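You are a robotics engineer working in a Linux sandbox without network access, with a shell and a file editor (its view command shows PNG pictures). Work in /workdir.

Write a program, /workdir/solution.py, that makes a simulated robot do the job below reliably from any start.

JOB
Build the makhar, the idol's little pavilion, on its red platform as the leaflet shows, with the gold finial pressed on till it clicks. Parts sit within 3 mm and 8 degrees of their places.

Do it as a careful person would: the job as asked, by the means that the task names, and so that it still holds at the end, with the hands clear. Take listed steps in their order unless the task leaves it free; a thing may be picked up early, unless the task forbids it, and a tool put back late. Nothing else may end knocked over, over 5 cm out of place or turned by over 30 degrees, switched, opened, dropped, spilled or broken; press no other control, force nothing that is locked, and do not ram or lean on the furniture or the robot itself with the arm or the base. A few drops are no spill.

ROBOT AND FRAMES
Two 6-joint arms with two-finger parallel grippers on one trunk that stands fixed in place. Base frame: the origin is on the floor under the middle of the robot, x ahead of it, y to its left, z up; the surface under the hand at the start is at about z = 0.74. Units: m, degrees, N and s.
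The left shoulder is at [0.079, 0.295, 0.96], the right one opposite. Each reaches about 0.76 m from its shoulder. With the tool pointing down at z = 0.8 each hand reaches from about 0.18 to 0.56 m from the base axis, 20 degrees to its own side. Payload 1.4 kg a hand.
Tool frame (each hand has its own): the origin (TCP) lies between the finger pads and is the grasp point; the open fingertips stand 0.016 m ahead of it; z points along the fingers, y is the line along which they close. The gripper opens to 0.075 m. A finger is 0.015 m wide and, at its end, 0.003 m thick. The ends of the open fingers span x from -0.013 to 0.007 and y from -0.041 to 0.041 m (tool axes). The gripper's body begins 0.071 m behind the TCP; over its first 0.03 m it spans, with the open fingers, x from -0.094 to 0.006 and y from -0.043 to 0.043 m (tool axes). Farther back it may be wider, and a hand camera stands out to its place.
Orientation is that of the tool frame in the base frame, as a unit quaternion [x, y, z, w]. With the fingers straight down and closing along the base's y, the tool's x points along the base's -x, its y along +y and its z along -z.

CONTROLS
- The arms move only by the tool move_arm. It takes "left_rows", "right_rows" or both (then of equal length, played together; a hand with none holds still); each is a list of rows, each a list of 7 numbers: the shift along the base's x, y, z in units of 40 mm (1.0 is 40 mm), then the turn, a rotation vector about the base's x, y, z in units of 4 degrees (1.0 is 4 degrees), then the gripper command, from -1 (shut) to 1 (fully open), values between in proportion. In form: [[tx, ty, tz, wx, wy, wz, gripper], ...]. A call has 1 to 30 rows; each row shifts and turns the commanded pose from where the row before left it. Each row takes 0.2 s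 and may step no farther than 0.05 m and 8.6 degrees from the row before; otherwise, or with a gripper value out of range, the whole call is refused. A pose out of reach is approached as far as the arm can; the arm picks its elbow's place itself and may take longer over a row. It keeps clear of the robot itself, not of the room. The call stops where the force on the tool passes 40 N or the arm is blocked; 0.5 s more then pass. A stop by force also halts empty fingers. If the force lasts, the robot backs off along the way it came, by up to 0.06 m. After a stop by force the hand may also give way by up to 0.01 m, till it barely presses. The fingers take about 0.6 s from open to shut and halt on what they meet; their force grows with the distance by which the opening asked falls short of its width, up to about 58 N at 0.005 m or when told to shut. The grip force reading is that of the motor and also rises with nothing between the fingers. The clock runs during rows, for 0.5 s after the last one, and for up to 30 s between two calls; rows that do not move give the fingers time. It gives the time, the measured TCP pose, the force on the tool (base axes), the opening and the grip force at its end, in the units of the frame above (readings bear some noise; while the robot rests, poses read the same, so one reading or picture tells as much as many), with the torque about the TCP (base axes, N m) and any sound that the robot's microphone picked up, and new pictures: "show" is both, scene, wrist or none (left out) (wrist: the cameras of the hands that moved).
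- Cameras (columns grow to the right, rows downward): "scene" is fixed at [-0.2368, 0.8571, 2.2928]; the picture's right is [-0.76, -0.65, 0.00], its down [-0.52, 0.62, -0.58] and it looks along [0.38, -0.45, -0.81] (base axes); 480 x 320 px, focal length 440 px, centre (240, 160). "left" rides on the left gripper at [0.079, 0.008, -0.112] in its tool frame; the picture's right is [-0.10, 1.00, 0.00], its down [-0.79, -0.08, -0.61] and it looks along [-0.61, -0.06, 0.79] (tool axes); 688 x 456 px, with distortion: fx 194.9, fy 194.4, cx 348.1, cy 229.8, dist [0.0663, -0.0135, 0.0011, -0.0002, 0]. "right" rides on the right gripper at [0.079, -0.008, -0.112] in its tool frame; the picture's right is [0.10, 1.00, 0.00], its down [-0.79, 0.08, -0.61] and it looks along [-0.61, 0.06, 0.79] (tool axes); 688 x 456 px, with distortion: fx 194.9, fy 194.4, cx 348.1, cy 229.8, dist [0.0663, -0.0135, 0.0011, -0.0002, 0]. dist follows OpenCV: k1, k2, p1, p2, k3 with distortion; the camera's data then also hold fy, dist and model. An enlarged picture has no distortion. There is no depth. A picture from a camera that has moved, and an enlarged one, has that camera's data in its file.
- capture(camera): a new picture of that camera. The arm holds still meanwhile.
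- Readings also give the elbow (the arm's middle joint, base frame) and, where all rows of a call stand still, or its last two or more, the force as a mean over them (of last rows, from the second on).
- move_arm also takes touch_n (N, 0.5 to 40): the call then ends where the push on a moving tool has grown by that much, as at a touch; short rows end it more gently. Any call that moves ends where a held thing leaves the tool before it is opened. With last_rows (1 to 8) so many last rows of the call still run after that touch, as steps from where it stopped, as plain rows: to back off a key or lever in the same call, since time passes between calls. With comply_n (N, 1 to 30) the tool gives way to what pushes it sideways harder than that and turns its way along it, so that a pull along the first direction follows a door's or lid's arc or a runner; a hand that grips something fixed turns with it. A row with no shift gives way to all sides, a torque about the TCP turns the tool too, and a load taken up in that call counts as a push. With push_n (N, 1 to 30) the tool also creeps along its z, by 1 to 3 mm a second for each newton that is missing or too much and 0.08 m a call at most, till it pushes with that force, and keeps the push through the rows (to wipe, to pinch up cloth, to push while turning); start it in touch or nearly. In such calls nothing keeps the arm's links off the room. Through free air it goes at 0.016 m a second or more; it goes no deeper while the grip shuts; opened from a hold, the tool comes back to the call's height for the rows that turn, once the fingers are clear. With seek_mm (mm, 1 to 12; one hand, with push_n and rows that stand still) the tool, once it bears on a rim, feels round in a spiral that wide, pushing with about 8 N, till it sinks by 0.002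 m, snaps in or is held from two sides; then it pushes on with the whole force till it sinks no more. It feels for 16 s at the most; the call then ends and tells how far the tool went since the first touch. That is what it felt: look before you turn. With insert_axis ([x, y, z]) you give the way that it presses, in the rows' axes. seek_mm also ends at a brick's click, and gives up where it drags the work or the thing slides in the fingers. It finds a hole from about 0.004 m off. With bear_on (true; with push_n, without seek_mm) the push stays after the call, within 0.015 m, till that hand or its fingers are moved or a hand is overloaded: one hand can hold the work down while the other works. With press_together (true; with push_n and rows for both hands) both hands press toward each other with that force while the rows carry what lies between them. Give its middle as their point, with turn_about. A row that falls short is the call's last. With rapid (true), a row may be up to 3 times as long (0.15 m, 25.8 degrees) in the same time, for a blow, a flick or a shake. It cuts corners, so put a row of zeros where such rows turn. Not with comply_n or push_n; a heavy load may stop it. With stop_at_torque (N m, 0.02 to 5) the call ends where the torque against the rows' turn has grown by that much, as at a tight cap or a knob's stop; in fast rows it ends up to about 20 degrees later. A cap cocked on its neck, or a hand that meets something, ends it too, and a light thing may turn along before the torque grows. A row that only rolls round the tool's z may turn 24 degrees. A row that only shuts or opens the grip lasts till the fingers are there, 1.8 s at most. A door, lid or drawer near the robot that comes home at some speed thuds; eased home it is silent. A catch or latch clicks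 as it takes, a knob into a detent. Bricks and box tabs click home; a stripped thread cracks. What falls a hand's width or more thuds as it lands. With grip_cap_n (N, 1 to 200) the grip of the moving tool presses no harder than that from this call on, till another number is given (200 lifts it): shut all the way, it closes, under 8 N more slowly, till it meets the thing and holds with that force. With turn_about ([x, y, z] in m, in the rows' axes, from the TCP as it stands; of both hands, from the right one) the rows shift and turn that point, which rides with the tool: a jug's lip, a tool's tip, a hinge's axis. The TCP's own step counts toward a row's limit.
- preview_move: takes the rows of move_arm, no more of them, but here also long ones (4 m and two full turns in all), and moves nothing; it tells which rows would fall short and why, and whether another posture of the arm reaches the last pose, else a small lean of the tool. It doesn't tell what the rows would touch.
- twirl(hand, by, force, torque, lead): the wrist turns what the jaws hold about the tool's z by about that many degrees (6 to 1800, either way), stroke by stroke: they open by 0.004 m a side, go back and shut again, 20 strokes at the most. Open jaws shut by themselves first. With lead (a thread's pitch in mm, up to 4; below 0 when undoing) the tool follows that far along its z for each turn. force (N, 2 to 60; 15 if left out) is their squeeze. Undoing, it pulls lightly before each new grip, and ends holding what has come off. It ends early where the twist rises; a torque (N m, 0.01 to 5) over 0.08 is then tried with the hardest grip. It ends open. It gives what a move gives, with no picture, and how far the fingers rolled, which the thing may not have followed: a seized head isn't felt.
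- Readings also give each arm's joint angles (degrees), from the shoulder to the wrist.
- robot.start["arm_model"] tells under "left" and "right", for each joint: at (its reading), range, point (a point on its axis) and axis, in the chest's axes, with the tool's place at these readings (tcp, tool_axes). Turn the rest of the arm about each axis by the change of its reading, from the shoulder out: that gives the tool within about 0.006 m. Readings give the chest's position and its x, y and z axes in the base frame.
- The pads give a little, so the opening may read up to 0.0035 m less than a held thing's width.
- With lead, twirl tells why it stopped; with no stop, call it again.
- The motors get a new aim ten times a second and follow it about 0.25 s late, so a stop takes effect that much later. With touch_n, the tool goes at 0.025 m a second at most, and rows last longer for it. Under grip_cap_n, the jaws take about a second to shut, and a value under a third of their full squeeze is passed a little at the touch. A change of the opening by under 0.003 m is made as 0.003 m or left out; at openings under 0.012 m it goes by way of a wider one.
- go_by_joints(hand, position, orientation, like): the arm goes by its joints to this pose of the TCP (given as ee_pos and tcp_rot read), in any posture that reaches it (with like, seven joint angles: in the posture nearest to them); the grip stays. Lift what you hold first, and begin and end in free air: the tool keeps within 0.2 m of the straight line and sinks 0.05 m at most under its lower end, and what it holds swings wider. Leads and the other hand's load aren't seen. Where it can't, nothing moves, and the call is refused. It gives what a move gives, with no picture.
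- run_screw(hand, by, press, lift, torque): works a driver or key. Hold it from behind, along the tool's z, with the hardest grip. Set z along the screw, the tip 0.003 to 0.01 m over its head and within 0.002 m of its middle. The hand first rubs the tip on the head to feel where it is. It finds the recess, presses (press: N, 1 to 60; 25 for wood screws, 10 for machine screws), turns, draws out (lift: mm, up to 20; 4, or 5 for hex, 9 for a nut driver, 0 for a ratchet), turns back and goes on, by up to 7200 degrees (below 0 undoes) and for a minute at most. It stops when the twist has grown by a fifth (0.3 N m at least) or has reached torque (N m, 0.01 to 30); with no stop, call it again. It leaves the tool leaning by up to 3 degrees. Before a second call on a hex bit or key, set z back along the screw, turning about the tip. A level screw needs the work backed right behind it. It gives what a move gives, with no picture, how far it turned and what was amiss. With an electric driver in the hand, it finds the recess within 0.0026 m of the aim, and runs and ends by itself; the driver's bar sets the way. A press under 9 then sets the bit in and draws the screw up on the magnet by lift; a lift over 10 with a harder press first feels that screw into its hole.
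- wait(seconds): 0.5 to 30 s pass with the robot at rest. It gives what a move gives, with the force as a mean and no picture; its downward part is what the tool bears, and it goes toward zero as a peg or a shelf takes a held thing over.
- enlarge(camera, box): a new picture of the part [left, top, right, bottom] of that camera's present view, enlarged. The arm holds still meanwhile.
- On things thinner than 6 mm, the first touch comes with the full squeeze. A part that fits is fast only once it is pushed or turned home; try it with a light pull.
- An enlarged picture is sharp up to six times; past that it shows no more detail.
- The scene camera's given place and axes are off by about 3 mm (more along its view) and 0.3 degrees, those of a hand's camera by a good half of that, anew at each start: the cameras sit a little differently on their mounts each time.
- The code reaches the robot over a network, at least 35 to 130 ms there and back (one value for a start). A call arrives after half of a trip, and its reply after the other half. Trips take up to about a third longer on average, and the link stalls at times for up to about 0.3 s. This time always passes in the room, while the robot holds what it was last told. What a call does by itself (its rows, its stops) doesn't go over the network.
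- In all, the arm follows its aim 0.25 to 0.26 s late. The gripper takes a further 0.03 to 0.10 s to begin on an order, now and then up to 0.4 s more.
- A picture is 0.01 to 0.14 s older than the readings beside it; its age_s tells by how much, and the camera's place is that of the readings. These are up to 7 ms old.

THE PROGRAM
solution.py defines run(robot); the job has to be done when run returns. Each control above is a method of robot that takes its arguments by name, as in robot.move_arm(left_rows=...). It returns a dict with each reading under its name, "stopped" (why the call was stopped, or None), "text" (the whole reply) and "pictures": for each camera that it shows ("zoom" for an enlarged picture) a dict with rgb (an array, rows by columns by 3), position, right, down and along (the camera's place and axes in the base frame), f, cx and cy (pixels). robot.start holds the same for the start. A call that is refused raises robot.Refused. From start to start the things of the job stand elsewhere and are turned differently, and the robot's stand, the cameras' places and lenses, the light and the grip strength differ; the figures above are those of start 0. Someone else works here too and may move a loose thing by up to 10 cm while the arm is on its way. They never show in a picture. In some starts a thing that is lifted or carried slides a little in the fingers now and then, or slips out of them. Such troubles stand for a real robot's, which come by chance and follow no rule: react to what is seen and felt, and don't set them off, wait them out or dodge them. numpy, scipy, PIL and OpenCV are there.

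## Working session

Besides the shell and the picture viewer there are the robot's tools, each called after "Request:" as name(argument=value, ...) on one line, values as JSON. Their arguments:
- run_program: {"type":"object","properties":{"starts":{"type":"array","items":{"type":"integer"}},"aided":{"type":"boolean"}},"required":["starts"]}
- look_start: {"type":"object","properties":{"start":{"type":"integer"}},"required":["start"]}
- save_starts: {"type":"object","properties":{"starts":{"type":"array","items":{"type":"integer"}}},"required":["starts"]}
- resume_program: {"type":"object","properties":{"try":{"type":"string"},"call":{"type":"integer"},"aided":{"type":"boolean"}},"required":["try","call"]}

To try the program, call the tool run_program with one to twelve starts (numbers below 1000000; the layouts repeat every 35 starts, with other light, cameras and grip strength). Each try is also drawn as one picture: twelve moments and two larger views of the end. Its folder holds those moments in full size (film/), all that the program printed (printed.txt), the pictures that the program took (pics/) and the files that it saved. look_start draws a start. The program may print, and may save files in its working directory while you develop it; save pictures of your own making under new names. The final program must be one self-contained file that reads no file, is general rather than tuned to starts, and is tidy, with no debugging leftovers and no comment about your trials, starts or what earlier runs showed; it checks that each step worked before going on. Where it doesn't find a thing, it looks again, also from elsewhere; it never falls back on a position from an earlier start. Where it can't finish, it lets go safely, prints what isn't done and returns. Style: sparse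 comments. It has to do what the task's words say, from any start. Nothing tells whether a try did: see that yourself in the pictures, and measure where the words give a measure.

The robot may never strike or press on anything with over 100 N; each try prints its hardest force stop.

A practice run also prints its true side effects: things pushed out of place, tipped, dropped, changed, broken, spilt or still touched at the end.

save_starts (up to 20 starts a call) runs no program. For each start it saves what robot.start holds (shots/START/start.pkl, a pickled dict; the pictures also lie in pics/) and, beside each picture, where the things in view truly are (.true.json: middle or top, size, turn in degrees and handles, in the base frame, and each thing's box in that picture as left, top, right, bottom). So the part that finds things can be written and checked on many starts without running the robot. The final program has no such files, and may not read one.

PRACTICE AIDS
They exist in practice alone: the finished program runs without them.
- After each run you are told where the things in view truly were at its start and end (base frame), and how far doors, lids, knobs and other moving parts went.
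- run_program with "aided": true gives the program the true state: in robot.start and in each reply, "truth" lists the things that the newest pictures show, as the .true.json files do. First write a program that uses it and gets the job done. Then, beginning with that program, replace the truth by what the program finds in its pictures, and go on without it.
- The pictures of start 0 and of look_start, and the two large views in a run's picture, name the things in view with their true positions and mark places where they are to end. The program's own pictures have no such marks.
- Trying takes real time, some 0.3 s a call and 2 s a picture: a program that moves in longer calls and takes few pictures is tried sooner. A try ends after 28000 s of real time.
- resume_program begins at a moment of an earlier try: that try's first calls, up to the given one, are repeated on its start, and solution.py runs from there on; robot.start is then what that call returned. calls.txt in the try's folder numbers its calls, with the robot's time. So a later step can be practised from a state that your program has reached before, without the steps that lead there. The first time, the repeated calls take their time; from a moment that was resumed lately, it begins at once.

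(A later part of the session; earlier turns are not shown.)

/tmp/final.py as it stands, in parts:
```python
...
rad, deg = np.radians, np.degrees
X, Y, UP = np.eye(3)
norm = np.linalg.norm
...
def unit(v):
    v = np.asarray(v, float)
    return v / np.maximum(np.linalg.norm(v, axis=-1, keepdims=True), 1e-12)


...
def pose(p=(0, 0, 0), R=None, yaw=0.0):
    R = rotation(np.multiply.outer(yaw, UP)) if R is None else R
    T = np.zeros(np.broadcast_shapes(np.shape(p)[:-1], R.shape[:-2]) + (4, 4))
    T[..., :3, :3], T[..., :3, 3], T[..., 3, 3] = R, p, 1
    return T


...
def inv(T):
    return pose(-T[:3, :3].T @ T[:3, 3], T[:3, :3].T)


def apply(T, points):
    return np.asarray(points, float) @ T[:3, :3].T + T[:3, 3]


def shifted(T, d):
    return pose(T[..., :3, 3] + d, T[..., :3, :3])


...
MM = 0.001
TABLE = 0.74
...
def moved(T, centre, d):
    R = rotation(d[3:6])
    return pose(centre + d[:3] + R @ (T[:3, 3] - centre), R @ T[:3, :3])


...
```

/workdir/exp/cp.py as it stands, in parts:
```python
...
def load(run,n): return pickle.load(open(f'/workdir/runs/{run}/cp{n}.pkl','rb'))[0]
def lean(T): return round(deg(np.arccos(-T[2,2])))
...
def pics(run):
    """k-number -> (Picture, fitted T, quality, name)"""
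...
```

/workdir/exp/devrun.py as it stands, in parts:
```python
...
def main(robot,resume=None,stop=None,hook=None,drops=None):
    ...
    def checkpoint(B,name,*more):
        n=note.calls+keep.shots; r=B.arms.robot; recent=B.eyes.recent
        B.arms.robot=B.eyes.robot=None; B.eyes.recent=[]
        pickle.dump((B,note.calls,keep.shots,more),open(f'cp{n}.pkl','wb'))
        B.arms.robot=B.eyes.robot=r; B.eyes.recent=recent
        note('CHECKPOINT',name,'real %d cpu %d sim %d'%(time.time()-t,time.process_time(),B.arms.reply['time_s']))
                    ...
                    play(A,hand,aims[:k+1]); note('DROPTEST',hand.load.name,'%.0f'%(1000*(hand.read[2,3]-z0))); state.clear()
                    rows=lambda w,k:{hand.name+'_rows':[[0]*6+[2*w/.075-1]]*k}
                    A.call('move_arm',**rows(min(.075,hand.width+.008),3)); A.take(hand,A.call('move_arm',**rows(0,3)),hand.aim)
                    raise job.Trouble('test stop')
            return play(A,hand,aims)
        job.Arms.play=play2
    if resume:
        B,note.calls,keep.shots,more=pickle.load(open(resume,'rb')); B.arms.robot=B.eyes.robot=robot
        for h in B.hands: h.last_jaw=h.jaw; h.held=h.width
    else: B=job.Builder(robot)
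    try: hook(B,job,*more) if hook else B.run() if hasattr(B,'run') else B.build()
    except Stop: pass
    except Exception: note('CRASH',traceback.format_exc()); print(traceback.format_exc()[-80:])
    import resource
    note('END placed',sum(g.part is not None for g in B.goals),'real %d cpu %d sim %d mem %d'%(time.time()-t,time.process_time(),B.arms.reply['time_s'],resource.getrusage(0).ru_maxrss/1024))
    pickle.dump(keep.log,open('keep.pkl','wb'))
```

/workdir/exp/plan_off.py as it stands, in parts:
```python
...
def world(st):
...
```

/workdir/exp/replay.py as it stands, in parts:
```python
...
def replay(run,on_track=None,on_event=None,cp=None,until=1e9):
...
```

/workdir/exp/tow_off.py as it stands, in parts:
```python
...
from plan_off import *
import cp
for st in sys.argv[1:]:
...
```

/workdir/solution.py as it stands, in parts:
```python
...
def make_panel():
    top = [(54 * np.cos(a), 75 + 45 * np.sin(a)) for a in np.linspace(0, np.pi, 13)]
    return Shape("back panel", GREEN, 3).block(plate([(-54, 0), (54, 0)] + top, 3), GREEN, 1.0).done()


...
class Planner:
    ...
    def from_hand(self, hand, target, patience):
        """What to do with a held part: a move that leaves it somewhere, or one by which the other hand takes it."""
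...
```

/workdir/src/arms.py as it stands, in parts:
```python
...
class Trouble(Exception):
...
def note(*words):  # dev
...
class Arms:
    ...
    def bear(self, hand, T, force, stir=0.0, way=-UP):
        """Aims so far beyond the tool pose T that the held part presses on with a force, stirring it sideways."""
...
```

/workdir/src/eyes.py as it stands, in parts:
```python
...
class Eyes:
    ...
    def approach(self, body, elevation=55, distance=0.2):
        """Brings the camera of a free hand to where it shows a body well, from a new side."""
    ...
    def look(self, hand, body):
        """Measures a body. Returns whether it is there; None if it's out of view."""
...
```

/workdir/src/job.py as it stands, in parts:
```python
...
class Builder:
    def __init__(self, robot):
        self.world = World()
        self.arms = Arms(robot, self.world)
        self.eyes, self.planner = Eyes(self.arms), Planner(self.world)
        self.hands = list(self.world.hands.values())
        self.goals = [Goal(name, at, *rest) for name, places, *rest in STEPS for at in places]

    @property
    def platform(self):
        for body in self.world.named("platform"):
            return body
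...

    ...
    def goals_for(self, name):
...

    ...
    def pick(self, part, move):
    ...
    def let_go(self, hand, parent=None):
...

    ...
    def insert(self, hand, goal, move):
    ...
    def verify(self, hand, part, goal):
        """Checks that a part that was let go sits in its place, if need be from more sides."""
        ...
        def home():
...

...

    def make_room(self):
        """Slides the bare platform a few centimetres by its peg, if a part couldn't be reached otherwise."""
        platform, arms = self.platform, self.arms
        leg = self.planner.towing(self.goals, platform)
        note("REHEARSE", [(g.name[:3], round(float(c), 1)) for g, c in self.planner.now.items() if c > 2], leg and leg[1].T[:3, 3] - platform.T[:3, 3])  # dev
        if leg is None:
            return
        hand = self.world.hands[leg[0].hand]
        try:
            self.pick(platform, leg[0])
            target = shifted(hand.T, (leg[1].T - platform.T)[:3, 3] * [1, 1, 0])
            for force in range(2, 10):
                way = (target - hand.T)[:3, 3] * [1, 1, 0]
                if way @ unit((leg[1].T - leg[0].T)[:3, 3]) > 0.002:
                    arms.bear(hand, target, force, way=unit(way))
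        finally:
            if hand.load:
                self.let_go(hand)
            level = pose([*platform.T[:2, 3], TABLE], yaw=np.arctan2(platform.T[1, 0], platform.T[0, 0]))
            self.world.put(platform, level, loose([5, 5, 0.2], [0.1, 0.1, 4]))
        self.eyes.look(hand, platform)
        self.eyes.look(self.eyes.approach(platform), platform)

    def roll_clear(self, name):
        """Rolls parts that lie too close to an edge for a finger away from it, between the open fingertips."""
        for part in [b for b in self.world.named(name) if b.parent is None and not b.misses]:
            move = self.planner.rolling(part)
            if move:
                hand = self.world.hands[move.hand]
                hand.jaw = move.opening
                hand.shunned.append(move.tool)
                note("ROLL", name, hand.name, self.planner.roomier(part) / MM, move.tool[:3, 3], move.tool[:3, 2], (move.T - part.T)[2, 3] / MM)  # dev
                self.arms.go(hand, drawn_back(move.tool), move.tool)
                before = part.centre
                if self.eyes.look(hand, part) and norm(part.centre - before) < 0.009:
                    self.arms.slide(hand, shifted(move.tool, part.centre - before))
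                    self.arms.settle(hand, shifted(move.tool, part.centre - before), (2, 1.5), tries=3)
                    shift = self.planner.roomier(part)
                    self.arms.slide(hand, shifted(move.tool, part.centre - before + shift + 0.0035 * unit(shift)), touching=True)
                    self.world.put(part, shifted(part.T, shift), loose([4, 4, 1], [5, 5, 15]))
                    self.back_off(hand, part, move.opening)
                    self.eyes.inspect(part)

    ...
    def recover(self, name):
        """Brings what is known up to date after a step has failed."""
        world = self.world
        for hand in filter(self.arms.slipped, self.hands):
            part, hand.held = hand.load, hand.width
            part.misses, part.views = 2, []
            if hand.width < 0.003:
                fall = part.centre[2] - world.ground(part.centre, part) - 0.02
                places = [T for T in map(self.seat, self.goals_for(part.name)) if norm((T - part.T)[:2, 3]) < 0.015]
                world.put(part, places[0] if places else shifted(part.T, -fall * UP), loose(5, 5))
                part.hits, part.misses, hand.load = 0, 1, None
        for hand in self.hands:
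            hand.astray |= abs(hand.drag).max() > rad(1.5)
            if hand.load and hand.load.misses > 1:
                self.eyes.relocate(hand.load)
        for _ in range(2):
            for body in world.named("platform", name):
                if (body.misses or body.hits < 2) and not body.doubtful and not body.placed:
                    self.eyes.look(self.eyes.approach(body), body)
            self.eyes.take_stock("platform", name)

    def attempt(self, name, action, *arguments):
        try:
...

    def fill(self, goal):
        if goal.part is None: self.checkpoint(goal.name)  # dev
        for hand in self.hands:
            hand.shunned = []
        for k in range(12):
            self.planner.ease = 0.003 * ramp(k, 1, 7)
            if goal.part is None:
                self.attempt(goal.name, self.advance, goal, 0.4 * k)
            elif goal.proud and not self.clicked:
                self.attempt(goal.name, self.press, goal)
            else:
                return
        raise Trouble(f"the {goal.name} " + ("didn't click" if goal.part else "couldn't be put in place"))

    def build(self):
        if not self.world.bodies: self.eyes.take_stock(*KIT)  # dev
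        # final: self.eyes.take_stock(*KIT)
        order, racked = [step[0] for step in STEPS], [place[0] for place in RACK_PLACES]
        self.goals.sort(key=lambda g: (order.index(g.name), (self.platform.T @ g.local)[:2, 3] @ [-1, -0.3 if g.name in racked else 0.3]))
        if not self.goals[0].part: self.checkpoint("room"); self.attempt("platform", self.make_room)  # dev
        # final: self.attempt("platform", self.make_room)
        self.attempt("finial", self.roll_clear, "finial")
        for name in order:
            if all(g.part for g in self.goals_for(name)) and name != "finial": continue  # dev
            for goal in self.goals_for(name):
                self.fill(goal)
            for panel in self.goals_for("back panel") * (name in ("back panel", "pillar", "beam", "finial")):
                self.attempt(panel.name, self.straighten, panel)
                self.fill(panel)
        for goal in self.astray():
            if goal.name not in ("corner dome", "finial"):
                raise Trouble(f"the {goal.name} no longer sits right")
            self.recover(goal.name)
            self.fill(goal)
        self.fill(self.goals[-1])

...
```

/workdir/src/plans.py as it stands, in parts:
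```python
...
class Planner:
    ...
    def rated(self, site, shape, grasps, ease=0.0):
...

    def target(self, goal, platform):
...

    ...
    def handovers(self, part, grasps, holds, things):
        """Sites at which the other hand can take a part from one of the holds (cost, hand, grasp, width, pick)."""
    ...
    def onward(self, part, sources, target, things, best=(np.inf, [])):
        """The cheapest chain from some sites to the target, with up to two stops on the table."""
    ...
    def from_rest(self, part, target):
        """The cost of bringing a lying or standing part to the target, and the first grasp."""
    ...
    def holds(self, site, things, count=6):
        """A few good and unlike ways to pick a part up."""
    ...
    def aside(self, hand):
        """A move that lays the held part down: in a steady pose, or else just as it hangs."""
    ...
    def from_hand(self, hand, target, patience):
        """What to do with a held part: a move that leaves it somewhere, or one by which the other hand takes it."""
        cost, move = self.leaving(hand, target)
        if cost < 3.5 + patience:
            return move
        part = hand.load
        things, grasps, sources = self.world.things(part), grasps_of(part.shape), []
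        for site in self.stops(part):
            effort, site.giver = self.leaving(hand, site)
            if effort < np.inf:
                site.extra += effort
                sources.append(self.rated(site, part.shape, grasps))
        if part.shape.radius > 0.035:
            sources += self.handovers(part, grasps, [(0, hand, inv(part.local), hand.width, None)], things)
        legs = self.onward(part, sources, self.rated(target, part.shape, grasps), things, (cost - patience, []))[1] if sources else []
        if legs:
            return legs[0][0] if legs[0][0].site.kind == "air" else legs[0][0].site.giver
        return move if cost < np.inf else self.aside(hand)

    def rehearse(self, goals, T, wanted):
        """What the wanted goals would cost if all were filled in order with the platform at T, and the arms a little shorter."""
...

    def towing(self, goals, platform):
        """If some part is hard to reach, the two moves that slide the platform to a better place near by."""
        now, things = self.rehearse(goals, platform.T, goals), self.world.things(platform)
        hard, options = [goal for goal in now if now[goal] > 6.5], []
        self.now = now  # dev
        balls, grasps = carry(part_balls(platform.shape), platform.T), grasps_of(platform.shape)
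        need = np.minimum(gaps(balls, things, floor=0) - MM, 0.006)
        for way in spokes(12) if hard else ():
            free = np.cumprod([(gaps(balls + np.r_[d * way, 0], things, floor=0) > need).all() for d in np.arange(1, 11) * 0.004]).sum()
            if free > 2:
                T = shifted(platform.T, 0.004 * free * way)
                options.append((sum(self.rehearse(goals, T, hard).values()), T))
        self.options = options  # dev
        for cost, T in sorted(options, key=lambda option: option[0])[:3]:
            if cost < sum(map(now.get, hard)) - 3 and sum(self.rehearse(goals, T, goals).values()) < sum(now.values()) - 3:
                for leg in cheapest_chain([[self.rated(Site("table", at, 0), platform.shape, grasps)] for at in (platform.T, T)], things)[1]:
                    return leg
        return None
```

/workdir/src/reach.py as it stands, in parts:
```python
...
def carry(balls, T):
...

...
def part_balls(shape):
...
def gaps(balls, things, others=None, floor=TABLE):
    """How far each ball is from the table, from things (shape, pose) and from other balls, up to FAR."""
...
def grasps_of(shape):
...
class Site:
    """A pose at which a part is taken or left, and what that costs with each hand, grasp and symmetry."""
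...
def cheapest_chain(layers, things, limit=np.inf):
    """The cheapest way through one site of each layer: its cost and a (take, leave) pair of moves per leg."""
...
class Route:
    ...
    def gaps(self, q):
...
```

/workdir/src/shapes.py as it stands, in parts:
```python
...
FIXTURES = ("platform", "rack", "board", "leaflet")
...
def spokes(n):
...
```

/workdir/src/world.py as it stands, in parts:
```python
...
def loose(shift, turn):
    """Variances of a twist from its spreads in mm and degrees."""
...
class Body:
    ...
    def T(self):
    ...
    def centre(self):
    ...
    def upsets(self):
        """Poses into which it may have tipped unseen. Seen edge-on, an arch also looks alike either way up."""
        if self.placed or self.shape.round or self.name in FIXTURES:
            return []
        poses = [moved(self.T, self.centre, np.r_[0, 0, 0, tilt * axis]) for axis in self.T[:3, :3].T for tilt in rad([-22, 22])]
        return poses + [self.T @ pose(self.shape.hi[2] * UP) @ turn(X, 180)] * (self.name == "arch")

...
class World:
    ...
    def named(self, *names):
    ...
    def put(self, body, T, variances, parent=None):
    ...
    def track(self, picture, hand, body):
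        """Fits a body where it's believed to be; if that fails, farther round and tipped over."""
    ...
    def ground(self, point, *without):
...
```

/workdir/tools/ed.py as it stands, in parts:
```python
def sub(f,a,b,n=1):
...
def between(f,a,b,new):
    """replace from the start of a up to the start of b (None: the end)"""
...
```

View /workdir/runs/031_start13/film/03_432s.png

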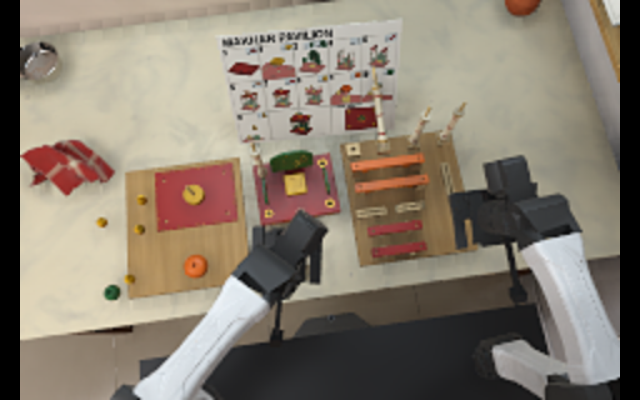

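View /tmp/a.png

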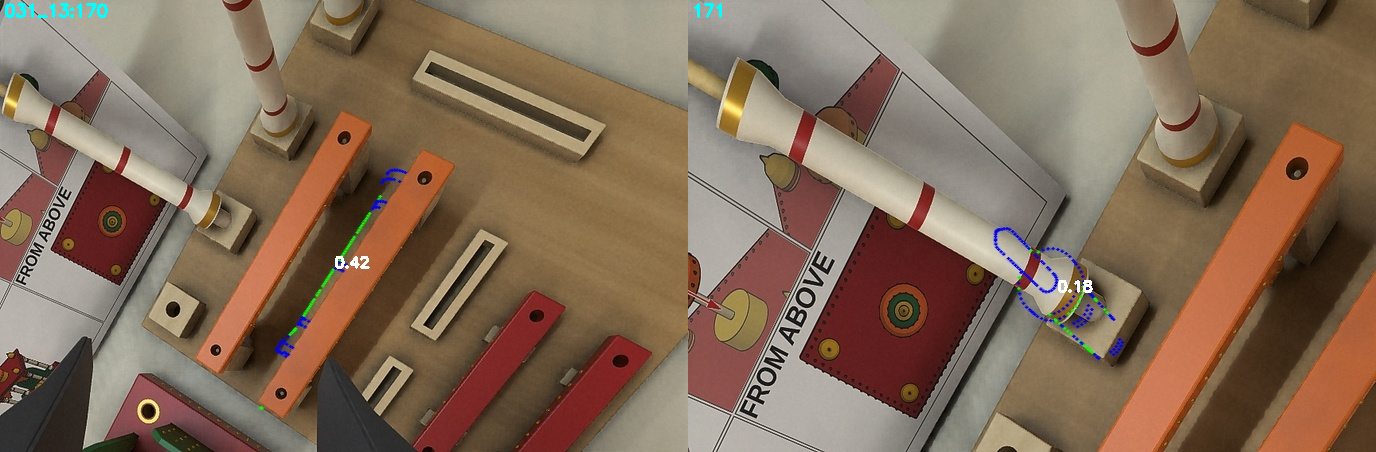

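```bash
cd /workdir; cat exp/replay.py; cat src/sight.py
```

```text
from kept import *
from job import *
import collections
def events(run):
    f=open(f'/workdir/runs/{run}/events.pkl','rb')
    while True:
        try: yield pickle.load(f)
        except EOFError: return
def replay(run,on_track=None,on_event=None,cp=None,until=1e9):
    cps=sorted(int(os.path.basename(f)[2:-4]) for f in glob.glob(f'/workdir/runs/{run}/cp*.pkl')); cp=cp or cps[0]
    B=pickle.load(open(f'/workdir/runs/{run}/cp{cp}.pkl','rb'))[0]; W=B.world
    for b in W.bodies:
        if b.name=='pillar' and run<'017': b.local=b.local@pose([0,0,.002])
        b.shape=SHAPES[b.name]
    for n,name,args in events(run):
        if n<cp or n==cp and name!="take": continue
        if n>until: break
        a=[next(b for b in W.bodies if b.slots[0]==v[1]) if v[0]=='body' else W.hands[v[1]] if v[0]=='hand' else picture(run,v[1],np.eye(4),*v[2:]) if v[0]=='pic' else v[1] for v in args]
        if on_event: on_event(B,n,name,a)
        r=getattr(W,name)(*a)
        if name=='track' and on_track: on_track(B,n,*a,r)
    return B
def score(runs,verbose=False):
    st=collections.defaultdict(list); seat=collections.defaultdict(list); sh=[]
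    for run in runs:
        def on_track(B,n,pic,hand,body,fit):
            st[body.name+('*' if body.parent is hand else '')].append((fit.quality,fit.surprise,getattr(fit,'shaken',0),fit.good))
            if (getattr(fit,'shaken',0)>1 or not fit.good): sh.append(f"{run[9:]}:{n}{body.name[:3]}:{getattr(fit,'shaken','X')}")
        def on_event(B,n,name,a):
            if name=='attach' and a[1] is not None:
                b=a[0]; T=inv(a[1].T)@b.T; d=min((T[:3,3]-g.local[:3,3] for g in B.goals if g.name==b.name),key=norm); seat[b.name].append(d*1000); b.placed=True
            if name=='clamp': a[0].placed=False
        replay(run,on_track,on_event)
    print(' | '.join('%s n%d q%.2f s%.1f sh%d X%d'%(k,len(v),np.median(v[:,0]),v[:,1].mean(),(v[:,2]>0).sum(),(v[:,3]==0).sum()) for k,v in ((k,np.array(v)) for k,v in sorted(st.items()))))
    print('seated rms xy,mean z,sd z:',' | '.join('%s %.2f %.1f %.1f'%(k,np.sqrt((v[:,:2]**2).mean()),v[:,2].mean(),v[:,2].std()) for k,v in ((k,np.array(v)) for k,v in seat.items())))
    print(len(sh),' '.join(sh[:30]))
if __name__=='__main__': score(sys.argv[1:])
from shapes import *
import cv2

cv2.setNumThreads(1)


def paint_table():
    """How well each of 64 x 64 x 64 colours suits each paint."""
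    colours = (np.stack(grid(*[np.arange(64)] * 3), -1)[:, None] * 4 + 2) / 255
    h, s, v = cv2.cvtColor(colours.astype(np.float32), cv2.COLOR_RGB2HSV)[:, 0].T
    h = np.where(h > 270, h - 360, h)

    def hue(a, b, c, d):
        return ramp(h, a, b) * ramp(h, d, c) * ramp(v, 0.04, 0.12)

    glare = 0.25 * ramp(v, 0.93, 1.0)
    table = np.ones((ANY + 1, len(h)), np.float32)
    table[RED] = hue(-35, -20, 8, 17) * ramp(s, 0.2, 0.38)
    table[ORANGE] = hue(5, 12, 28, 38) * ramp(s + glare, 0.45, 0.65)
    table[YELLOW] = hue(26, 36, 62, 75) * ramp(s + glare + 0.012 * np.clip(h - 38, 0, 10), 0.5, 0.72)
    table[GOLD] = hue(22, 32, 60, 72) * ramp(s + glare, 0.45, 0.68)
    table[GREEN] = hue(70, 95, 170, 190) * ramp(s, 0.18, 0.35)
    table[CREAM] = ramp(s, 0.55, 0.35) * ramp(v, 0.2, 0.35)
    table[WOOD] = hue(15, 25, 50, 62) * ramp(s + s * glare, 0.18, 0.36) * ramp(s, 0.85, 0.68)
    table[BLACK] = ramp(s, 0.45, 0.3) * ramp(v, 0.55, 0.4)
    table[THIN_RED] = hue(-35, -20, 22, 30) * ramp(s, 0.2, 0.3)
    table[WARM] = table[:GOLD].max(0)
    return table


PAINTS = paint_table()
OPPONENT = np.array([[0.2, 0.2, 0.2], [0.7, -0.7, 0], [0.35, 0.35, -0.7]], np.float32).T


def colour_index(rgb):
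    c = rgb.astype(np.int32) >> 2
    return c[..., 0] << 12 | c[..., 1] << 6 | c[..., 2]


def tone(rgb):
    return np.log(rgb.astype(np.float32) + 20) @ OPPONENT


def suits(inside, outside, inner, outer):
    """How well the colours on both sides of an edge agree with its paints."""
    a, b = PAINTS[inside, inner], PAINTS[outside, outer]
    a = a * np.where(inside == HOLE, 1 - 0.6 * PAINTS[outside, inner], 1)
    b = b * np.where((outside == ANY) & (inside != CREAM), 1 - 0.7 * PAINTS[inside, outer], 1)
    return (0.08 + 0.92 * a) * (0.15 + 0.85 * b)


def first_hit(eye, rays, things):
    """Distance along unit rays to the first solid of `things` (shape, pose), and its paint."""
    depth, paint = np.full(len(rays), np.inf), np.full(len(rays), ANY)
    for shape, T in things:
        to = apply(T, shape.centre) - eye
        ahead = rays @ to
        near = np.flatnonzero((to @ to - ahead ** 2 < shape.radius ** 2) & (ahead > -shape.radius))
        if not len(near):
            continue
        origin, local = (eye - T[:3, 3]) @ T[:3, :3], rays[near] @ T[:3, :3]
        for solid in shape.solids:
            slope = solid.planes[:, :3] @ local.T + 1e-12
            t = -(solid.planes[:, :3] @ origin + solid.planes[:, 3])[:, None] / slope
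            enter, leave = np.where(slope < 0, t, 0).max(0), np.where(slope > 0, t, 9).min(0)
            hit = (enter < leave) & (enter < depth[near])
            depth[near[hit]], paint[near[hit]] = enter[hit], solid.paint
    return depth, paint


def moved(T, centre, d):
    R = rotation(d[3:6])
    return pose(centre + d[:3] + R @ (T[:3, 3] - centre), R @ T[:3, :3])


def difference(T, centre, T2):
    """The twist about `centre` that takes T to T2."""
    D = T2 @ inv(T)
    return np.r_[apply(D, centre) - centre, rotvec(D[:3, :3])]


def camera_pose(data):
    return pose(data["position"], rotation(rotvec(np.stack([data["right"], data["down"], data["along"]], 1))))


class Fit:
    def __init__(self, T, info=None, quality=0.0, count=0, surprise=0.0):
        self.T, self.info, self.quality, self.count, self.surprise = T, info, quality, count, surprise


class Picture:
    def __init__(self, data, T, gains=(1, 1, 1)):
        self.rgb = cv2.transform(np.ascontiguousarray(data["rgb"]), np.diag(gains).astype(float))
        self.T, self.f, self.c = T, data["f"], np.array([data["cx"], data["cy"]]) - 0.5
        self.size = np.array(self.rgb.shape[1::-1])
        self.levels, self.coarse = {}, {}

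    def level(self, k):
        if k not in self.levels:
            self.levels[k] = cv2.pyrDown(self.level(k - 1)) if k else self.rgb
        return self.levels[k]

    def project(self, points):
        p = (points - self.T[:3, 3]) @ self.T[:3, :3]
        z = np.maximum(p[..., 2], 1e-3)
        return p[..., :2] / z[..., None] * self.f + self.c, z

    def rays(self, pixels):
        xy = (np.asarray(pixels, float) - self.c) / self.f
        return unit(np.concatenate([xy, np.ones_like(xy[..., :1])], -1) @ self.T[:3, :3].T)

    def on_plane(self, pixels, z):
        rays = self.rays(pixels)
        return self.T[:3, 3] + rays * (z - self.T[2, 3]) / np.minimum(rays[..., 2:], -1e-3)

    def speckled(self, centre, radius):
        """Whether there are reddish specks round a level ring."""
        u = self.project(centre + np.vstack([r * spokes(90) for r in np.linspace(0.8, 1.2, 9) * radius]))[0]
        x, y = np.clip(u.round().astype(int), 0, self.size - 1).T
        greenness = (self.rgb[y, x, 1] + 5.0) / (self.rgb[y, x, 0] + 5.0)
        return np.percentile(greenness, 4) < 0.9 * np.median(greenness)

    def slopes(self, pixels, z):
        """Pixels per metre of motion in the room."""
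        R = self.T[:3, :3]
        return (self.f * R.T[:2] - (pixels - self.c)[:, :, None] * R[:, 2]) / z[:, None, None]

    def outline(self, shape, T, others, spacing=4, most=300):
        """Visible edge samples: point, pixel, normal in the picture, paint inside, paint outside."""
        eye = self.T[:3, 3]
        e = shape.edges(apply(inv(T), eye))
        points = apply(T, e[:, :3])
        u, z = self.project(points)
        keep = (z > 0.03) & (u > 4).all(1) & (u < self.size - 5).all(1)
        e, points, u, z = e[keep], points[keep], u[keep], z[keep]
        S = self.slopes(u, z) @ T[:3, :3]
        n = unit((S @ e[:, 3:6, None])[:, ::-1, 0] * [1, -1])
        n *= np.sign((n * (S @ e[:, 6:9, None])[:, :, 0]).sum(1, keepdims=True))
        cell = (u // spacing) @ [8, 8000] + (np.arctan2(n[:, 1], n[:, 0]) + 3.5) // 0.9
        keep = np.unique(cell, return_index=True)[1]
        keep = keep[np.linspace(0, len(keep) - 1, min(len(keep), 2 * most)).astype(int)]
        inside, outside, points, u, n = e[keep, 9].astype(int), e[keep, 10].astype(int), points[keep], u[keep], n[keep]
        depth, paint = first_hit(eye, self.rays(u + 2.0 * n * (outside == ANY)[:, None]), [(shape, T)] + others)
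        far = norm(points - eye, axis=1)
        keep = np.flatnonzero((depth > far - 0.0025) & ((paint != inside) | (outside != ANY)))
        keep = keep[np.linspace(0, len(keep) - 1, min(len(keep), most)).astype(int)]
        return points[keep], u[keep], n[keep], inside[keep], outside[keep]

    def agreement(self, outline, pixels, k):
        """How well the k times halved picture shows an outline at each of many places (sample, place, xy)."""
        _, _, n, inside, outside = outline
        if k not in self.coarse:
            image = cv2.copyMakeBorder(self.level(k), 1, 1, 1, 1, cv2.BORDER_CONSTANT)
            self.coarse[k] = colour_index(image).ravel(), tone(image).reshape(-1, 3), np.array(image.shape[1::-1])
        index, tones, size = self.coarse[k]
        a, b = (np.clip((pixels / 2 ** k + way * n[:, None] + 1.5).astype(int), 0, size - 1) @ [1, size[0]] for way in (-1.3, 1.3))
        step = np.sqrt(np.square(np.take(tones, a, 0) - np.take(tones, b, 0)) @ np.ones(3, np.float32))
        return (step / (step + 0.12) * suits(inside[:, None], outside[:, None], index[a], index[b]) * (index[b] > 0)).mean(0)

    def shifts(self, outline, spread, k, count):
        """The best shifts of a whole outline in the picture."""
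        outline = [v[::1 + len(v) // 90] for v in outline]
        reach = np.ceil(np.minimum(3.3 * np.sqrt(np.diag(spread)) / 2 ** k + 1, 30))
        off = np.stack(np.meshgrid(*[np.arange(-r, r + 1) for r in reach]), -1) * 2 ** k
        score = self.agreement(outline, outline[1][:, None] + off.reshape(-1, 2), k).reshape(off.shape[:2])
        score *= np.exp(-0.02 * (off @ np.linalg.inv(spread + 4 ** k * np.eye(2)) * off).sum(-1))
        peaks = (score >= cv2.dilate(score, np.ones((5, 5)))) & (score > 0.75 * score.max())
        return off[peaks][np.argsort(-score[peaks])[:count]]

    def sweep(self, shape, T, k):
        """The best level shift of a pose: its score and the shifted pose."""
        outline = self.outline(shape, T, [], 2 ** k, 70)
        if len(outline[0]) < 12:
            return 0, T
        off = np.stack(grid(*[np.arange(-6, 7) * shape.radius / 14] * 2, 0), 1)
        score = self.agreement(outline, self.project(outline[0][:, None] + off)[0], k)
        return score.max(), shifted(T, off[score.argmax()])

    def crossings(self, outline, k, reach):
        """The three likeliest edge positions along each normal, in pixels, and their scores."""
        _, u, n, inside, outside = outline
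        steps = np.r_[-reach - 6:reach + 4]
        line = u[:, None] / 2 ** k + n[:, None] * steps[:, None]
        across = (n[:, ::-1] * [1, -1])[:, None]
        rgb = sum(cv2.remap(self.level(k), (line + s * across).astype(np.float32), None, cv2.INTER_LINEAR,
                            borderMode=cv2.BORDER_REPLICATE).astype(np.float32) for s in (-1, 0, 1)) / 3
        slope = norm((rgb[:, 7:-2] - rgb[:, 5:-4]) @ OPPONENT, axis=2)
        index, tones = colour_index(rgb), tone(rgb)
        step = norm(tones[:, 7:-2] - tones[:, 5:-4], axis=2)
        # a rim mirrors its surroundings, so the paint may show only a little farther in
        near, deep = (suits(inside[:, None], outside[:, None], inner, index[:, 8:-1]) for inner in (index[:, 4:-5], index[:, :-9]))
        score = step ** 2 / (step ** 2 + 0.05 ** 2) * np.maximum(near, 0.6 * deep * (outside == ANY)[:, None])
        score *= np.sqrt(slope / (cv2.dilate(slope, np.ones((1, 9))) + 1e-6))
        left, mid, right = slope[:, :-2], slope[:, 1:-1], slope[:, 2:]
        score = score[:, 1:-1] * ((mid >= left) & (mid > right))
        place = steps[7:-4] + np.clip(0.5 * (right - left) / (2 * mid - left - right + 1e-6), -0.5, 0.5)
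        best = np.argsort(-score, axis=1)[:, :3]
        return np.take_along_axis(place, best, 1) * 2 ** k, np.take_along_axis(score, best, 1)

    def refine(self, shape, T0, prior, d, others, passes):
        """Fits a shape's edges. `prior` is the information about its twist d from the pose T0."""
        centre = apply(T0, shape.centre)
        for k, reach in passes:
            outline = points, u, n, _, outside = self.outline(shape, moved(T0, centre, d), others, 3 + 2 * k, 140 if k else 300)
            if len(u) < 12:
                return Fit(T0)
            place, score = self.crossings(outline, k, reach)
            along = (n[:, None] @ self.slopes(*self.project(points)))[:, 0]
            # the whole silhouette, and each stretch of it, may lie a little off the model
            stretch = ((points - centre) / shape.radius * 1.2).round() @ [16, 128, 1024] + (np.arctan2(*n.T) * 4 / np.pi).round() % 8
            J = np.hstack([along, np.cross(points - centre - d[:3], along), (outside == ANY)[:, None], stretch[:, None] == np.unique(stretch)])
            weight = np.eye(J.shape[1]) / (0.2 ** 2 + (0.1 * MM * norm(along, axis=1).mean()) ** 2)
            weight[:6, :6], weight[6, 6] = prior, weight[6, 6] / 2
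            d = start = np.pad(d[:6], (0, J.shape[1] - 6))
            for sigma in np.geomspace(reach / 2.5, 0.7, 7) * 2 ** k:
                gap = place - (J @ (d - start))[:, None]
                w = score * np.exp(-0.5 * (gap / sigma) ** 2)
                w /= (w.sum(1, keepdims=True) + 0.15) * sigma ** 2
                info = (J.T * w.sum(1)) @ J + weight
                d = d + np.linalg.solve(info, J.T @ (w * gap).sum(1) - weight @ d)
        gap = place - (J @ (d - start))[:, None]
        match = (np.minimum(2.5 * score, 1) * np.exp(-0.5 * (gap / 2 ** k / 1.2) ** 2)).max(1)
        info = info[:6, :6] - info[:6, 6:] @ np.linalg.solve(info[6:, 6:], info[6:, :6])
        alone = np.linalg.solve(info - 0.7 * prior, info @ d[:6])
        fit = Fit(moved(T0, centre, alone), info - prior, match.mean(), len(u), d[:6] @ prior @ d[:6])
        fit.detail = (outline, place, score, gap, match, d[6])  # dev
        return fit

    def fit(self, shape, T, spread, others, tries=3):
        """Finds a shape near the pose T, whose twist about its centre has the covariance `spread`."""
        outline = self.outline(shape, T, others)
        if len(outline[0]) < 12:
            return Fit(T)
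        points, u = outline[:2]
        S = self.slopes(*self.project(points))
        J = np.concatenate([S, np.cross((points - apply(T, shape.centre))[:, None], S)], 2)
        mean = J.mean(0)
        shift = mean @ spread @ mean.T
        warp = np.sqrt(((J - mean) @ spread * (J - mean)).sum((1, 2)).max())
        width = np.sqrt(np.linalg.eigvalsh(shift)[1])
        finest = max(0, int(np.log2(max(np.ptp(u, axis=0).max(), 1) / 14)))
        k = min(int(np.ceil(np.log2(max(width / 6, warp / 3, 1)))), finest, 4)
        prior = np.linalg.inv(spread + 1e-10 * np.eye(6))
        starts = [np.zeros(6)]
        if width > 2.5:
            gain = spread @ mean.T @ np.linalg.inv(shift + 0.25 * 4 ** k * np.eye(2))
            starts = [gain @ s for s in self.shifts(outline, shift, k, tries)] or starts
        coarse = min(int(np.ceil(np.log2(max(warp / 4, 2 ** k / 3, 1)))), finest, 3)
        passes = [(j, 9) for j in range(coarse, 0, -1)] + [(0, 9)] + [(0, 5)] * int(width + warp > 2.5)
        fits = [self.refine(shape, T, prior, d, others, passes) for d in starts]
        return max(fits, key=lambda f: f.quality - 0.003 * f.surprise)
```

```bash
cd /workdir; cat tools/ed.py; cat > /tmp/e.py <<'E'
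import sys; sys.path.insert(0,'/workdir/tools')
from ed import *
sub('world','''        if self.placed or self.shape.round or self.name in FIXTURES:
            return []
''','''        if self.name == "pillar" and self.parent is None:
            foot = apply(self.T, self.shape.lo[2] * UP)
            return [moved(self.T, foot, np.r_[0.012 * UP, rad(tilt) * way]) for tilt in (10, 24, 40) for way in spokes(4 + tilt // 4)]
        if self.placed or self.shape.round or self.name in FIXTURES:
            return []
''')
sub('job','''fall = part.centre[2] - world.ground(part.centre, part) - 0.02''','''fall = apply(part.T, part.shape.corners)[:, 2].min() - world.ground(part.centre, part)''')
E
python /tmp/e.py; grep -n "corners\|RACK_PLACES\|def spokes" -A1 src/shapes.py | head -40
cat > /tmp/t.py <<'E'
from replay import *
import cp
st={}
def ev(B,n,name,a):
    if name=='put' and n>355: st['T']=a[0].T.copy(); st['b']=a[0]
B=replay('031_start13',cp=348,until=371,on_event=ev); W=B.world; part=st['b']; T=st['T']
fall = apply(T, part.shape.corners)[:, 2].min() - W.ground(apply(T,part.shape.centre), part); print(fall)
get=cp.pics('031_start13')
for k in (170,171):
    W.put(part,shifted(T,-fall*UP),loose(5,5)); t=time.time()
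    f=W.track(get(k)[0],W.hands['right'],part); print(k,f.quality,f.count,f.worth,f.T[:3,3],f.T[:3,2],time.time()-t)
E
sed -i 's/^import cp/import cp,time/' /tmp/t.py; PYTHONPATH=exp:src:$PYTHONPATH python /tmp/t.py
```

```text
def sub(f,a,b,n=1):
    f='/workdir/src/'+f+'.py' if '/' not in f else f
    s=open(f).read(); assert s.count(a)>=1,(f,a); assert n==0 or s.count(a)==n,(f,a,s.count(a)); open(f,'w').write(s.replace(a,b))
def between(f,a,b,new):
    """replace from the start of a up to the start of b (None: the end)"""
    f='/workdir/src/'+f+'.py' if '/' not in f else f
    s=open(f).read(); assert s.count(a)==1,(f,a,s.count(a)); i=s.index(a); j=len(s) if b is None else s.index(b,i+1); open(f,'w').write(s[:i]+new+s[j:])
20:def spokes(n):
21-    a = np.arange(n) * 2 * np.pi / n
--
99:    def patch(self, corners, normal, inside, outside, closed=True):
100:        for p, q in zip(corners, np.roll(corners, -1, 0) if closed else corners[1:]):
101-            out = unit(np.cross(q - p, normal))
102:            self.mark(self.along(p, q), normal, out * np.sign(out @ (p - corners.mean(0))), inside, outside)
103-        return self
--
110:        self.corners = np.vstack([s.points for s in self.solids])
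111:        self.lo, self.hi = self.corners.min(0), self.corners.max(0)
112-        self.centre = (self.lo + self.hi) / 2
113:        self.radius = norm(self.corners - self.centre, axis=1).max()
114-        main = [s for s in self.solids if s.paint == self.paint]
--
122:        hull, faces = ConvexHull(self.corners), {}
123:        for plane, (a, b, c) in zip(hull.equations, self.corners[hull.simplices]):
124-            up, height = -plane[:3], -plane @ [*self.middle, 1]
--
225:RACK_PLACES = ([("pillar", 137, y, 30, 0) for y in (120, 40, -40, -120)]
226-               + [("arch", x, 45, 58, 90) for x in (20, 76)] + [("beam", x, 50, 20, 90) for x in (-139, -85)]
--
232:    for name, x, y, z, _ in RACK_PLACES:
233-        stands = {"pillar": [(17, 17, z, 0)], "arch": [(10, 10, z, 78), (10, 10, z, -78), (3, 3, z + 7, 78), (3, 3, z + 7, -78)],
0.019336476815809633
170 0.9062745430841112 198 0.6822458632379854 [ 0.625 -0.182  0.778] [0.708 0.084 0.701] 0.9132146835327148
171 0.9257792409722767 250 0.7002550151374505 [ 0.621 -0.184  0.778] [0.723 0.08  0.686] 0.8938488960266113
```

```bash
cd /workdir
cat >> /tmp/t.py <<'E'
for h in B.hands: h.load=None
for g in B.goals_for('pillar'):
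    if not g.part:
        for B.planner.ease in (0,.003):
            t=time.time(); c,m=B.planner.from_rest(part,B.planner.target(g,B.platform.T)); print(c,m and (m.hand,m.tool[:3,3]),time.time()-t)
for b in W.named('leaflet'): print(b.T,b.shape.lo,b.shape.hi)
E
PYTHONPATH=exp:src:$PYTHONPATH python /tmp/t.py; grep -n "upsets" -A10 src/world.py | head -14
```

```text
0.019336476815809633
170 0.9062745430841112 198 0.6822458632379854 [ 0.625 -0.182  0.778] [0.708 0.084 0.701] 0.9453940391540527
171 0.9257792409722767 250 0.7002550151374505 [ 0.621 -0.184  0.778] [0.723 0.08  0.686] 0.9123456478118896
3.697607765007019 ('right', array([ 0.69 , -0.172,  0.863])) 0.18161797523498535
3.697607765007019 ('right', array([ 0.69 , -0.172,  0.863])) 0.14050769805908203
0.5874180635690689 ('right', array([ 0.681, -0.173,  0.847])) 0.07697820663452148
0.5874180635690689 ('right', array([ 0.681, -0.173,  0.847])) 0.07316875457763672
1.1495484402656555 ('right', array([ 0.681, -0.173,  0.847])) 0.05606198310852051
1.1495484402656555 ('right', array([ 0.681, -0.173,  0.847])) 0.05696988105773926
[[-0.014  0.999  0.035  0.671]
 [-1.    -0.014 -0.02  -0.012]
 [-0.019 -0.035  0.999  0.748]
 [ 0.     0.     0.     1.   ]] [-0.211  0.     0.   ] [0.211 0.15  0.259]
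42:    def upsets(self):
43-        """Poses into which it may have tipped unseen. Seen edge-on, an arch also looks alike either way up."""
44-        if self.name == "pillar" and self.parent is None:
45-            foot = apply(self.T, self.shape.lo[2] * UP)
46-            return [moved(self.T, foot, np.r_[0.012 * UP, rad(tilt) * way]) for tilt in (10, 24, 40) for way in spokes(4 + tilt // 4)]
47-        if self.placed or self.shape.round or self.name in FIXTURES:
48-            return []
49-        poses = [moved(self.T, self.centre, np.r_[0, 0, 0, tilt * axis]) for axis in self.T[:3, :3].T for tilt in rad([-22, 22])]
50-        return poses + [self.T @ pose(self.shape.hi[2] * UP) @ turn(X, 180)] * (self.name == "arch")
51-
52-    def axes(self):
--
272:        for T, amount, doubt in [(body.T, 0.3, 0), (body.T, 2, 0.08), (body.T, 6, 0.13)] + [(T, 8, 0.18) for T in body.upsets()]:
273-            fit = picture.fit(body.shape, T, keep @ (spread + np.diag(body.give(amount))) @ keep, screens)
```

```bash
cd /workdir; cat > /tmp/e.py <<'E'
import sys; sys.path.insert(0,'/workdir/tools')
from ed import *
between('plans','    def towing(',None,'''    def towing(self, goals, platform, handle, home):
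        """If some part is hard to reach, the two moves that slide the platform by a handle to a better place near its home."""
        now, things = self.rehearse(goals, platform.T, goals), self.world.things(platform, *[b for b in self.world.bodies if b.placed])
        hard, options = [goal for goal in now if now[goal] > 6.5], []
        self.now = now  # dev
        balls, grasps = carry(part_balls(platform.shape), platform.T), grasps_of(handle.shape)
        need, off = np.minimum(gaps(balls, things, floor=0) - MM, 0.006), platform.centre - home
        limit = max(0.041, norm(off))
        for way in spokes(12) if hard else ():
            free = np.cumprod([norm(off + d * way) < limit and (gaps(balls + np.r_[d * way, 0], things, floor=0) > need).all()
                               for d in np.arange(0.004, limit, 0.004)]).sum()
            if free > 2:
                T = shifted(platform.T, 0.004 * free * way)
                options.append((sum(self.rehearse(goals, T, hard).values()), T))
        self.options = options  # dev
        for cost, T in sorted(options, key=lambda option: option[0])[:3]:
            if cost < sum(map(now.get, hard)) - 3 and sum(self.rehearse(goals, T, goals).values()) < sum(now.values()) - 3:
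                sites = [[self.rated(Site("table", at, 0), handle.shape, grasps)] for at in (handle.T, T @ inv(platform.T) @ handle.T)]
                for leg in cheapest_chain(sites, self.world.things(handle))[1]:
                    return leg
        return None
''')
between('job','    def make_room(','    def roll_clear','''    def make_room(self):
        """Slides the platform a few centimetres, by its peg or the seat on it, if a part couldn't be reached otherwise."""
        platform, arms, seat = self.platform, self.arms, self.goals[0].part
        if self.spots and norm(platform.centre - self.spots[-1]) < 0.012:
            return
        self.spots.append(platform.centre)
        leg = self.planner.towing([goal for goal in self.goals if not goal.part], platform, seat or platform, self.spots[0])
        note("REHEARSE", [(g.name[:3], round(float(c), 1)) for g, c in self.planner.now.items() if c > 2], leg and (leg[1].T - leg[0].T)[:3, 3])  # dev
        if leg is None:
            return
        hand, shift, on_peg = self.world.hands[leg[0].hand], (leg[1].T - leg[0].T)[:3, 3], seat and seat.local
        try:
            self.pick(seat or platform, leg[0])
            target = shifted(hand.T, shift)
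            for force in range(2, 11):
                way = (target - hand.T)[:3, 3] * [1, 1, 0]
                if way @ unit(shift) > 0.002:
                    arms.bear(hand, shifted(target, -unit(way) * max(norm(way) - 0.045, 0)), force, way=unit(way))
        finally:
            T = hand.load.T @ inv(on_peg) if hand.load and seat else platform.T
            if hand.load:
                self.let_go(hand)
            self.world.put(platform, pose([*T[:2, 3], TABLE], yaw=np.arctan2(T[1, 0], T[0, 0])), loose([5, 5, 0.2], [0.1, 0.1, 4]))
            if seat:
                self.world.put(seat, platform.T @ on_peg, loose(1, 2), platform)
        self.eyes.look(hand, platform)
        self.eyes.look(self.eyes.approach(platform), platform)
        self.spots.append(platform.centre)
        if seat:
            self.verify(hand, seat, self.goals[0])

''')
sub('job','''for at in places]

    @property
    def platform''','''for at in places]
        self.spots = []  # where the platform stood when its reach was checked

    @property
    def platform''')
sub('job','''        if not self.goals[0].part: self.checkpoint("room"); self.attempt("platform", self.make_room)  # dev
        # final: self.attempt("platform", self.make_room)
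        self.attempt("finial", self.roll_clear, "finial")
        for name in order:
            if all(g.part for g in self.goals_for(name)) and name != "finial": continue  # dev
            for goal in self.goals_for(name):
''','''        if not self.goals[0].part: self.checkpoint("room")  # dev
        self.attempt("platform", self.make_room)
        self.attempt("finial", self.roll_clear, "finial")
        for name in order:
            if all(g.part for g in self.goals_for(name)) and name != "finial": continue  # dev
            self.attempt("platform", self.make_room)
            for goal in self.goals[:1] + self.goals_for(name):
''')
# a part that would be lost lying flat changes hands instead
sub('plans','''        if part.shape.radius > 0.035:
            sources += self.handovers(part, grasps, [(0, hand, inv(part.local), hand.width, None)], things)
        legs = self.onward(part, sources, self.rated(target, part.shape, grasps), things, (cost - patience, []))[1] if sources else []
        if legs:
            return legs[0][0] if legs[0][0].site.kind == "air" else legs[0][0].site.giver
        return move if cost < np.inf else self.aside(hand)
''','''        airs = self.handovers(part, grasps, [(0, hand, inv(part.local), hand.width, None)], things) if part.shape.radius > 0.035 else []
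        legs = self.onward(part, sources + airs, self.rated(target, part.shape, grasps), things, (cost - patience, []))[1] if sources + airs else []
        if legs:
            return legs[0][0] if legs[0][0].site.kind == "air" else legs[0][0].site.giver
        if cost < np.inf:
            return move
        there_and_back = [hold for site in airs for hold in self.holds(site, things, 1)] if self.holds(target, things, 1) else []
        return min(there_and_back, key=lambda hold: hold[0])[-1] if there_and_back else self.aside(hand)
''')
# give up once repeated searches find nothing
sub('job','''        for k in range(12):
            self.planner.ease''','''        for k in range(12):
            if k > 2 and goal.part is None and all(b.placed for b in self.world.named(goal.name)):
                raise Trouble(f"the {goal.name} wasn't found")
            self.planner.ease''')
E
python /tmp/e.py && python tools/build.py && python tools/lint.py
sed -i 's/for h in B.hands: h.last_jaw=h.jaw; h.held=h.width/for h in B.hands: h.last_jaw=h.jaw; h.held=h.width\n        B.spots=getattr(B,"spots",[job.np.array([.49,.071,B.platform.centre[2]])])/' exp/devrun.py
cat > /tmp/t.py <<'E'
from cp import *
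for n in (179,264):
    B=load('031_start0',n); P=B.planner; t=time.time()
    leg=P.towing([g for g in B.goals if not g.part],B.platform,B.goals[0].part,np.array([.49,.071,B.platform.centre[2]]))
    print([(g.name[:3],round(float(c),1)) for g,c in P.now.items() if c>2],[(round(float(c),1),(T-B.platform.T)[:2,3]) for c,T in P.options],leg and (leg[0].hand,(leg[1].T-leg[0].T)[:3,3],lean(leg[0].tool)),time.time()-t)
E
PYTHONPATH=exp:$PYTHONPATH python /tmp/t.py; cat exp/sol_res.py; sed -n 170,185p runs/031_start0/calls.txt | cut -c1-100
```

```text
2529 lines
unused globals []
unused methods []
unread attributes []
defined twice []
long [1880] suspicious []
[('bac', 20.0), ('arc', 6.4), ('cor', 3.5)] [(20.0, array([0.  , 0.04])), (3.8, array([-0.024,  0.042])), (1.5, array([-0.052,  0.03 ])), (0.9, array([-0.06,  0.  ])), (5.8, array([-0.014, -0.008]))] ('left', array([-0.06,  0.  ,  0.  ]), 30) 9.529336929321289
[('bac', 20.0), ('arc', 6.4), ('cor', 3.5)] [(20.0, array([0.  , 0.04])), (4.6, array([-0.022,  0.038])), (1.5, array([-0.052,  0.03 ])), (0.9, array([-0.06,  0.  ])), (5.7, array([-0.014, -0.008]))] ('left', array([-0.06,  0.  ,  0.  ]), 30) 9.253711462020874
import sys,os
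sys.path.insert(0,'/workdir/exp')
import devrun
def hook(B,job):
    g=[g for g in B.goals if not g.part][0]
    for k in range(6):
        if not g.part: B.attempt(g.name,B.advance,g,0.4*k)
        if not g.part and 'pillar' in B.eyes.missing(): break
        B.checkpoint('step')
def run(robot):
    devrun.main(robot,resume='/workdir/runs/023_start18/cp743.pkl',hook=hook)
170 114.6 s move_arm
171 115.8 s move_arm
172 116.8 s move_arm
173 117.5 s move_arm
174 118.7 s move_arm
175 120.0 s move_arm
176 121.4 s move_arm
177 121.5 s enlarge
178 121.6 s enlarge
179 121.7 s enlarge
180 122.1 s preview_move
181 128.0 s move_arm
182 128.1 s preview_move
183 132.1 s move_arm
184 132.1 s enlarge
185 133.5 s move_arm
```

```bash
cd /workdir; cat > /tmp/t.py <<'E'
from replay import *
import cp,time
B=replay('031_start1',cp=293,until=334); W=B.world; W.hands['right'].load=None
h=W.hands['left']; print(h.load.name,h.load.local)
g=B.goals_for('back panel')[0]; t=time.time()
m=B.planner.from_hand(h,B.planner.target(g,B.platform.T),1.2); print(m.site.kind,m.hand,m.tool[:3,3],m.site.giver[1][:3,3] if m.site.kind=='air' else '',time.time()-t)
E
PYTHONPATH=exp:src:$PYTHONPATH python /tmp/t.py
cat > exp/sol_res.py <<'E'
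import sys,os
sys.path.insert(0,'/workdir/exp')
import devrun
def run(robot):
    devrun.main(robot,resume='/workdir/runs/031_start0/cp179.pkl',stop='beam')
E
cp solution.py keep/built_latest.py; cp exp/sol_res.py solution.py
```

```text
back panel [[-0.035 -0.004 -0.999  0.101]
 [-0.002 -1.     0.004  0.   ]
 [-0.999  0.002  0.035 -0.006]
 [ 0.     0.     0.     1.   ]]
air right [ 0.4   -0.032  1.122] [ 0.364 -0.022  1.151] 4.41276216506958
```

Request:
resume_program(try="031_start0", call=179)

```text
start 0: the program ran to its end; ended at 526 s after 388 calls; force stops 0; side effects: none; picture: runs/032_start0/film.png
truly, at the start (base frame, m): red platform middle [0.49, 0.071, 0.759], turned -92.0 degrees; yellow seat middle [0.322, 0.242, 0.761], turned -16.0 degrees; green back panel middle [0.483, -0.335, 0.812], turned 0.0 degrees; green railing middle [0.438, -0.125, 0.779], turned -90.0 degrees; green railing middle [0.438, -0.225, 0.779], turned -90.0 degrees; cream pillar middle [0.61, -0.345, 0.859], turned -90.0 degrees; cream pillar middle [0.61, -0.265, 0.859], turned -90.0 degrees; cream pillar middle [0.61, -0.185, 0.859], turned -90.0 degrees; cream pillar middle [0.61, -0.105, 0.859], turned -90.0 degrees; red beam middle [0.334, -0.175, 0.766], turned -90.0 degrees; orange arch middle [0.493, -0.18, 0.783], turned -90.0 degrees; red beam middle [0.388, -0.175, 0.766], turned -90.0 degrees; orange arch middle [0.549, -0.18, 0.783], turned -90.0 degrees; red roof middle [0.543, 0.315, 0.794], turned -90.0 degrees; yellow corner dome middle [0.345, 0.467, 0.768], turned 77.0 degrees; yellow corner dome middle [0.47, 0.474, 0.768], turned -78.0 degrees
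truly, at the end (base frame, m): red platform middle [0.494, 0.045, 0.759], turned -93.0 degrees; yellow seat middle [0.499, 0.044, 0.777], turned -93.0 degrees; green back panel middle [0.549, 0.043, 0.816], turned 87.0 degrees; green railing middle [0.498, 0.123, 0.783], turned -3.0 degrees; green railing middle [0.49, -0.033, 0.783], turned 177.0 degrees; cream pillar middle [0.545, -0.035, 0.857], turned -63.0 degrees; cream pillar middle [0.436, -0.03, 0.857], turned -78.0 degrees; cream pillar middle [0.443, 0.126, 0.857], turned -35.0 degrees; cream pillar middle [0.553, 0.12, 0.857], turned -78.0 degrees; red beam middle [0.334, -0.175, 0.766], turned -90.0 degrees; orange arch middle [0.493, -0.18, 0.783], turned -90.0 degrees; red beam middle [0.388, -0.175, 0.766], turned -90.0 degrees; orange arch middle [0.549, -0.18, 0.783], turned -90.0 degrees; red roof middle [0.543, 0.315, 0.794], turned -90.0 degrees; yellow corner dome middle [0.345, 0.467, 0.768], turned 76.0 degrees; yellow corner dome middle [0.47, 0.474, 0.768], turned -78.0 degrees
```

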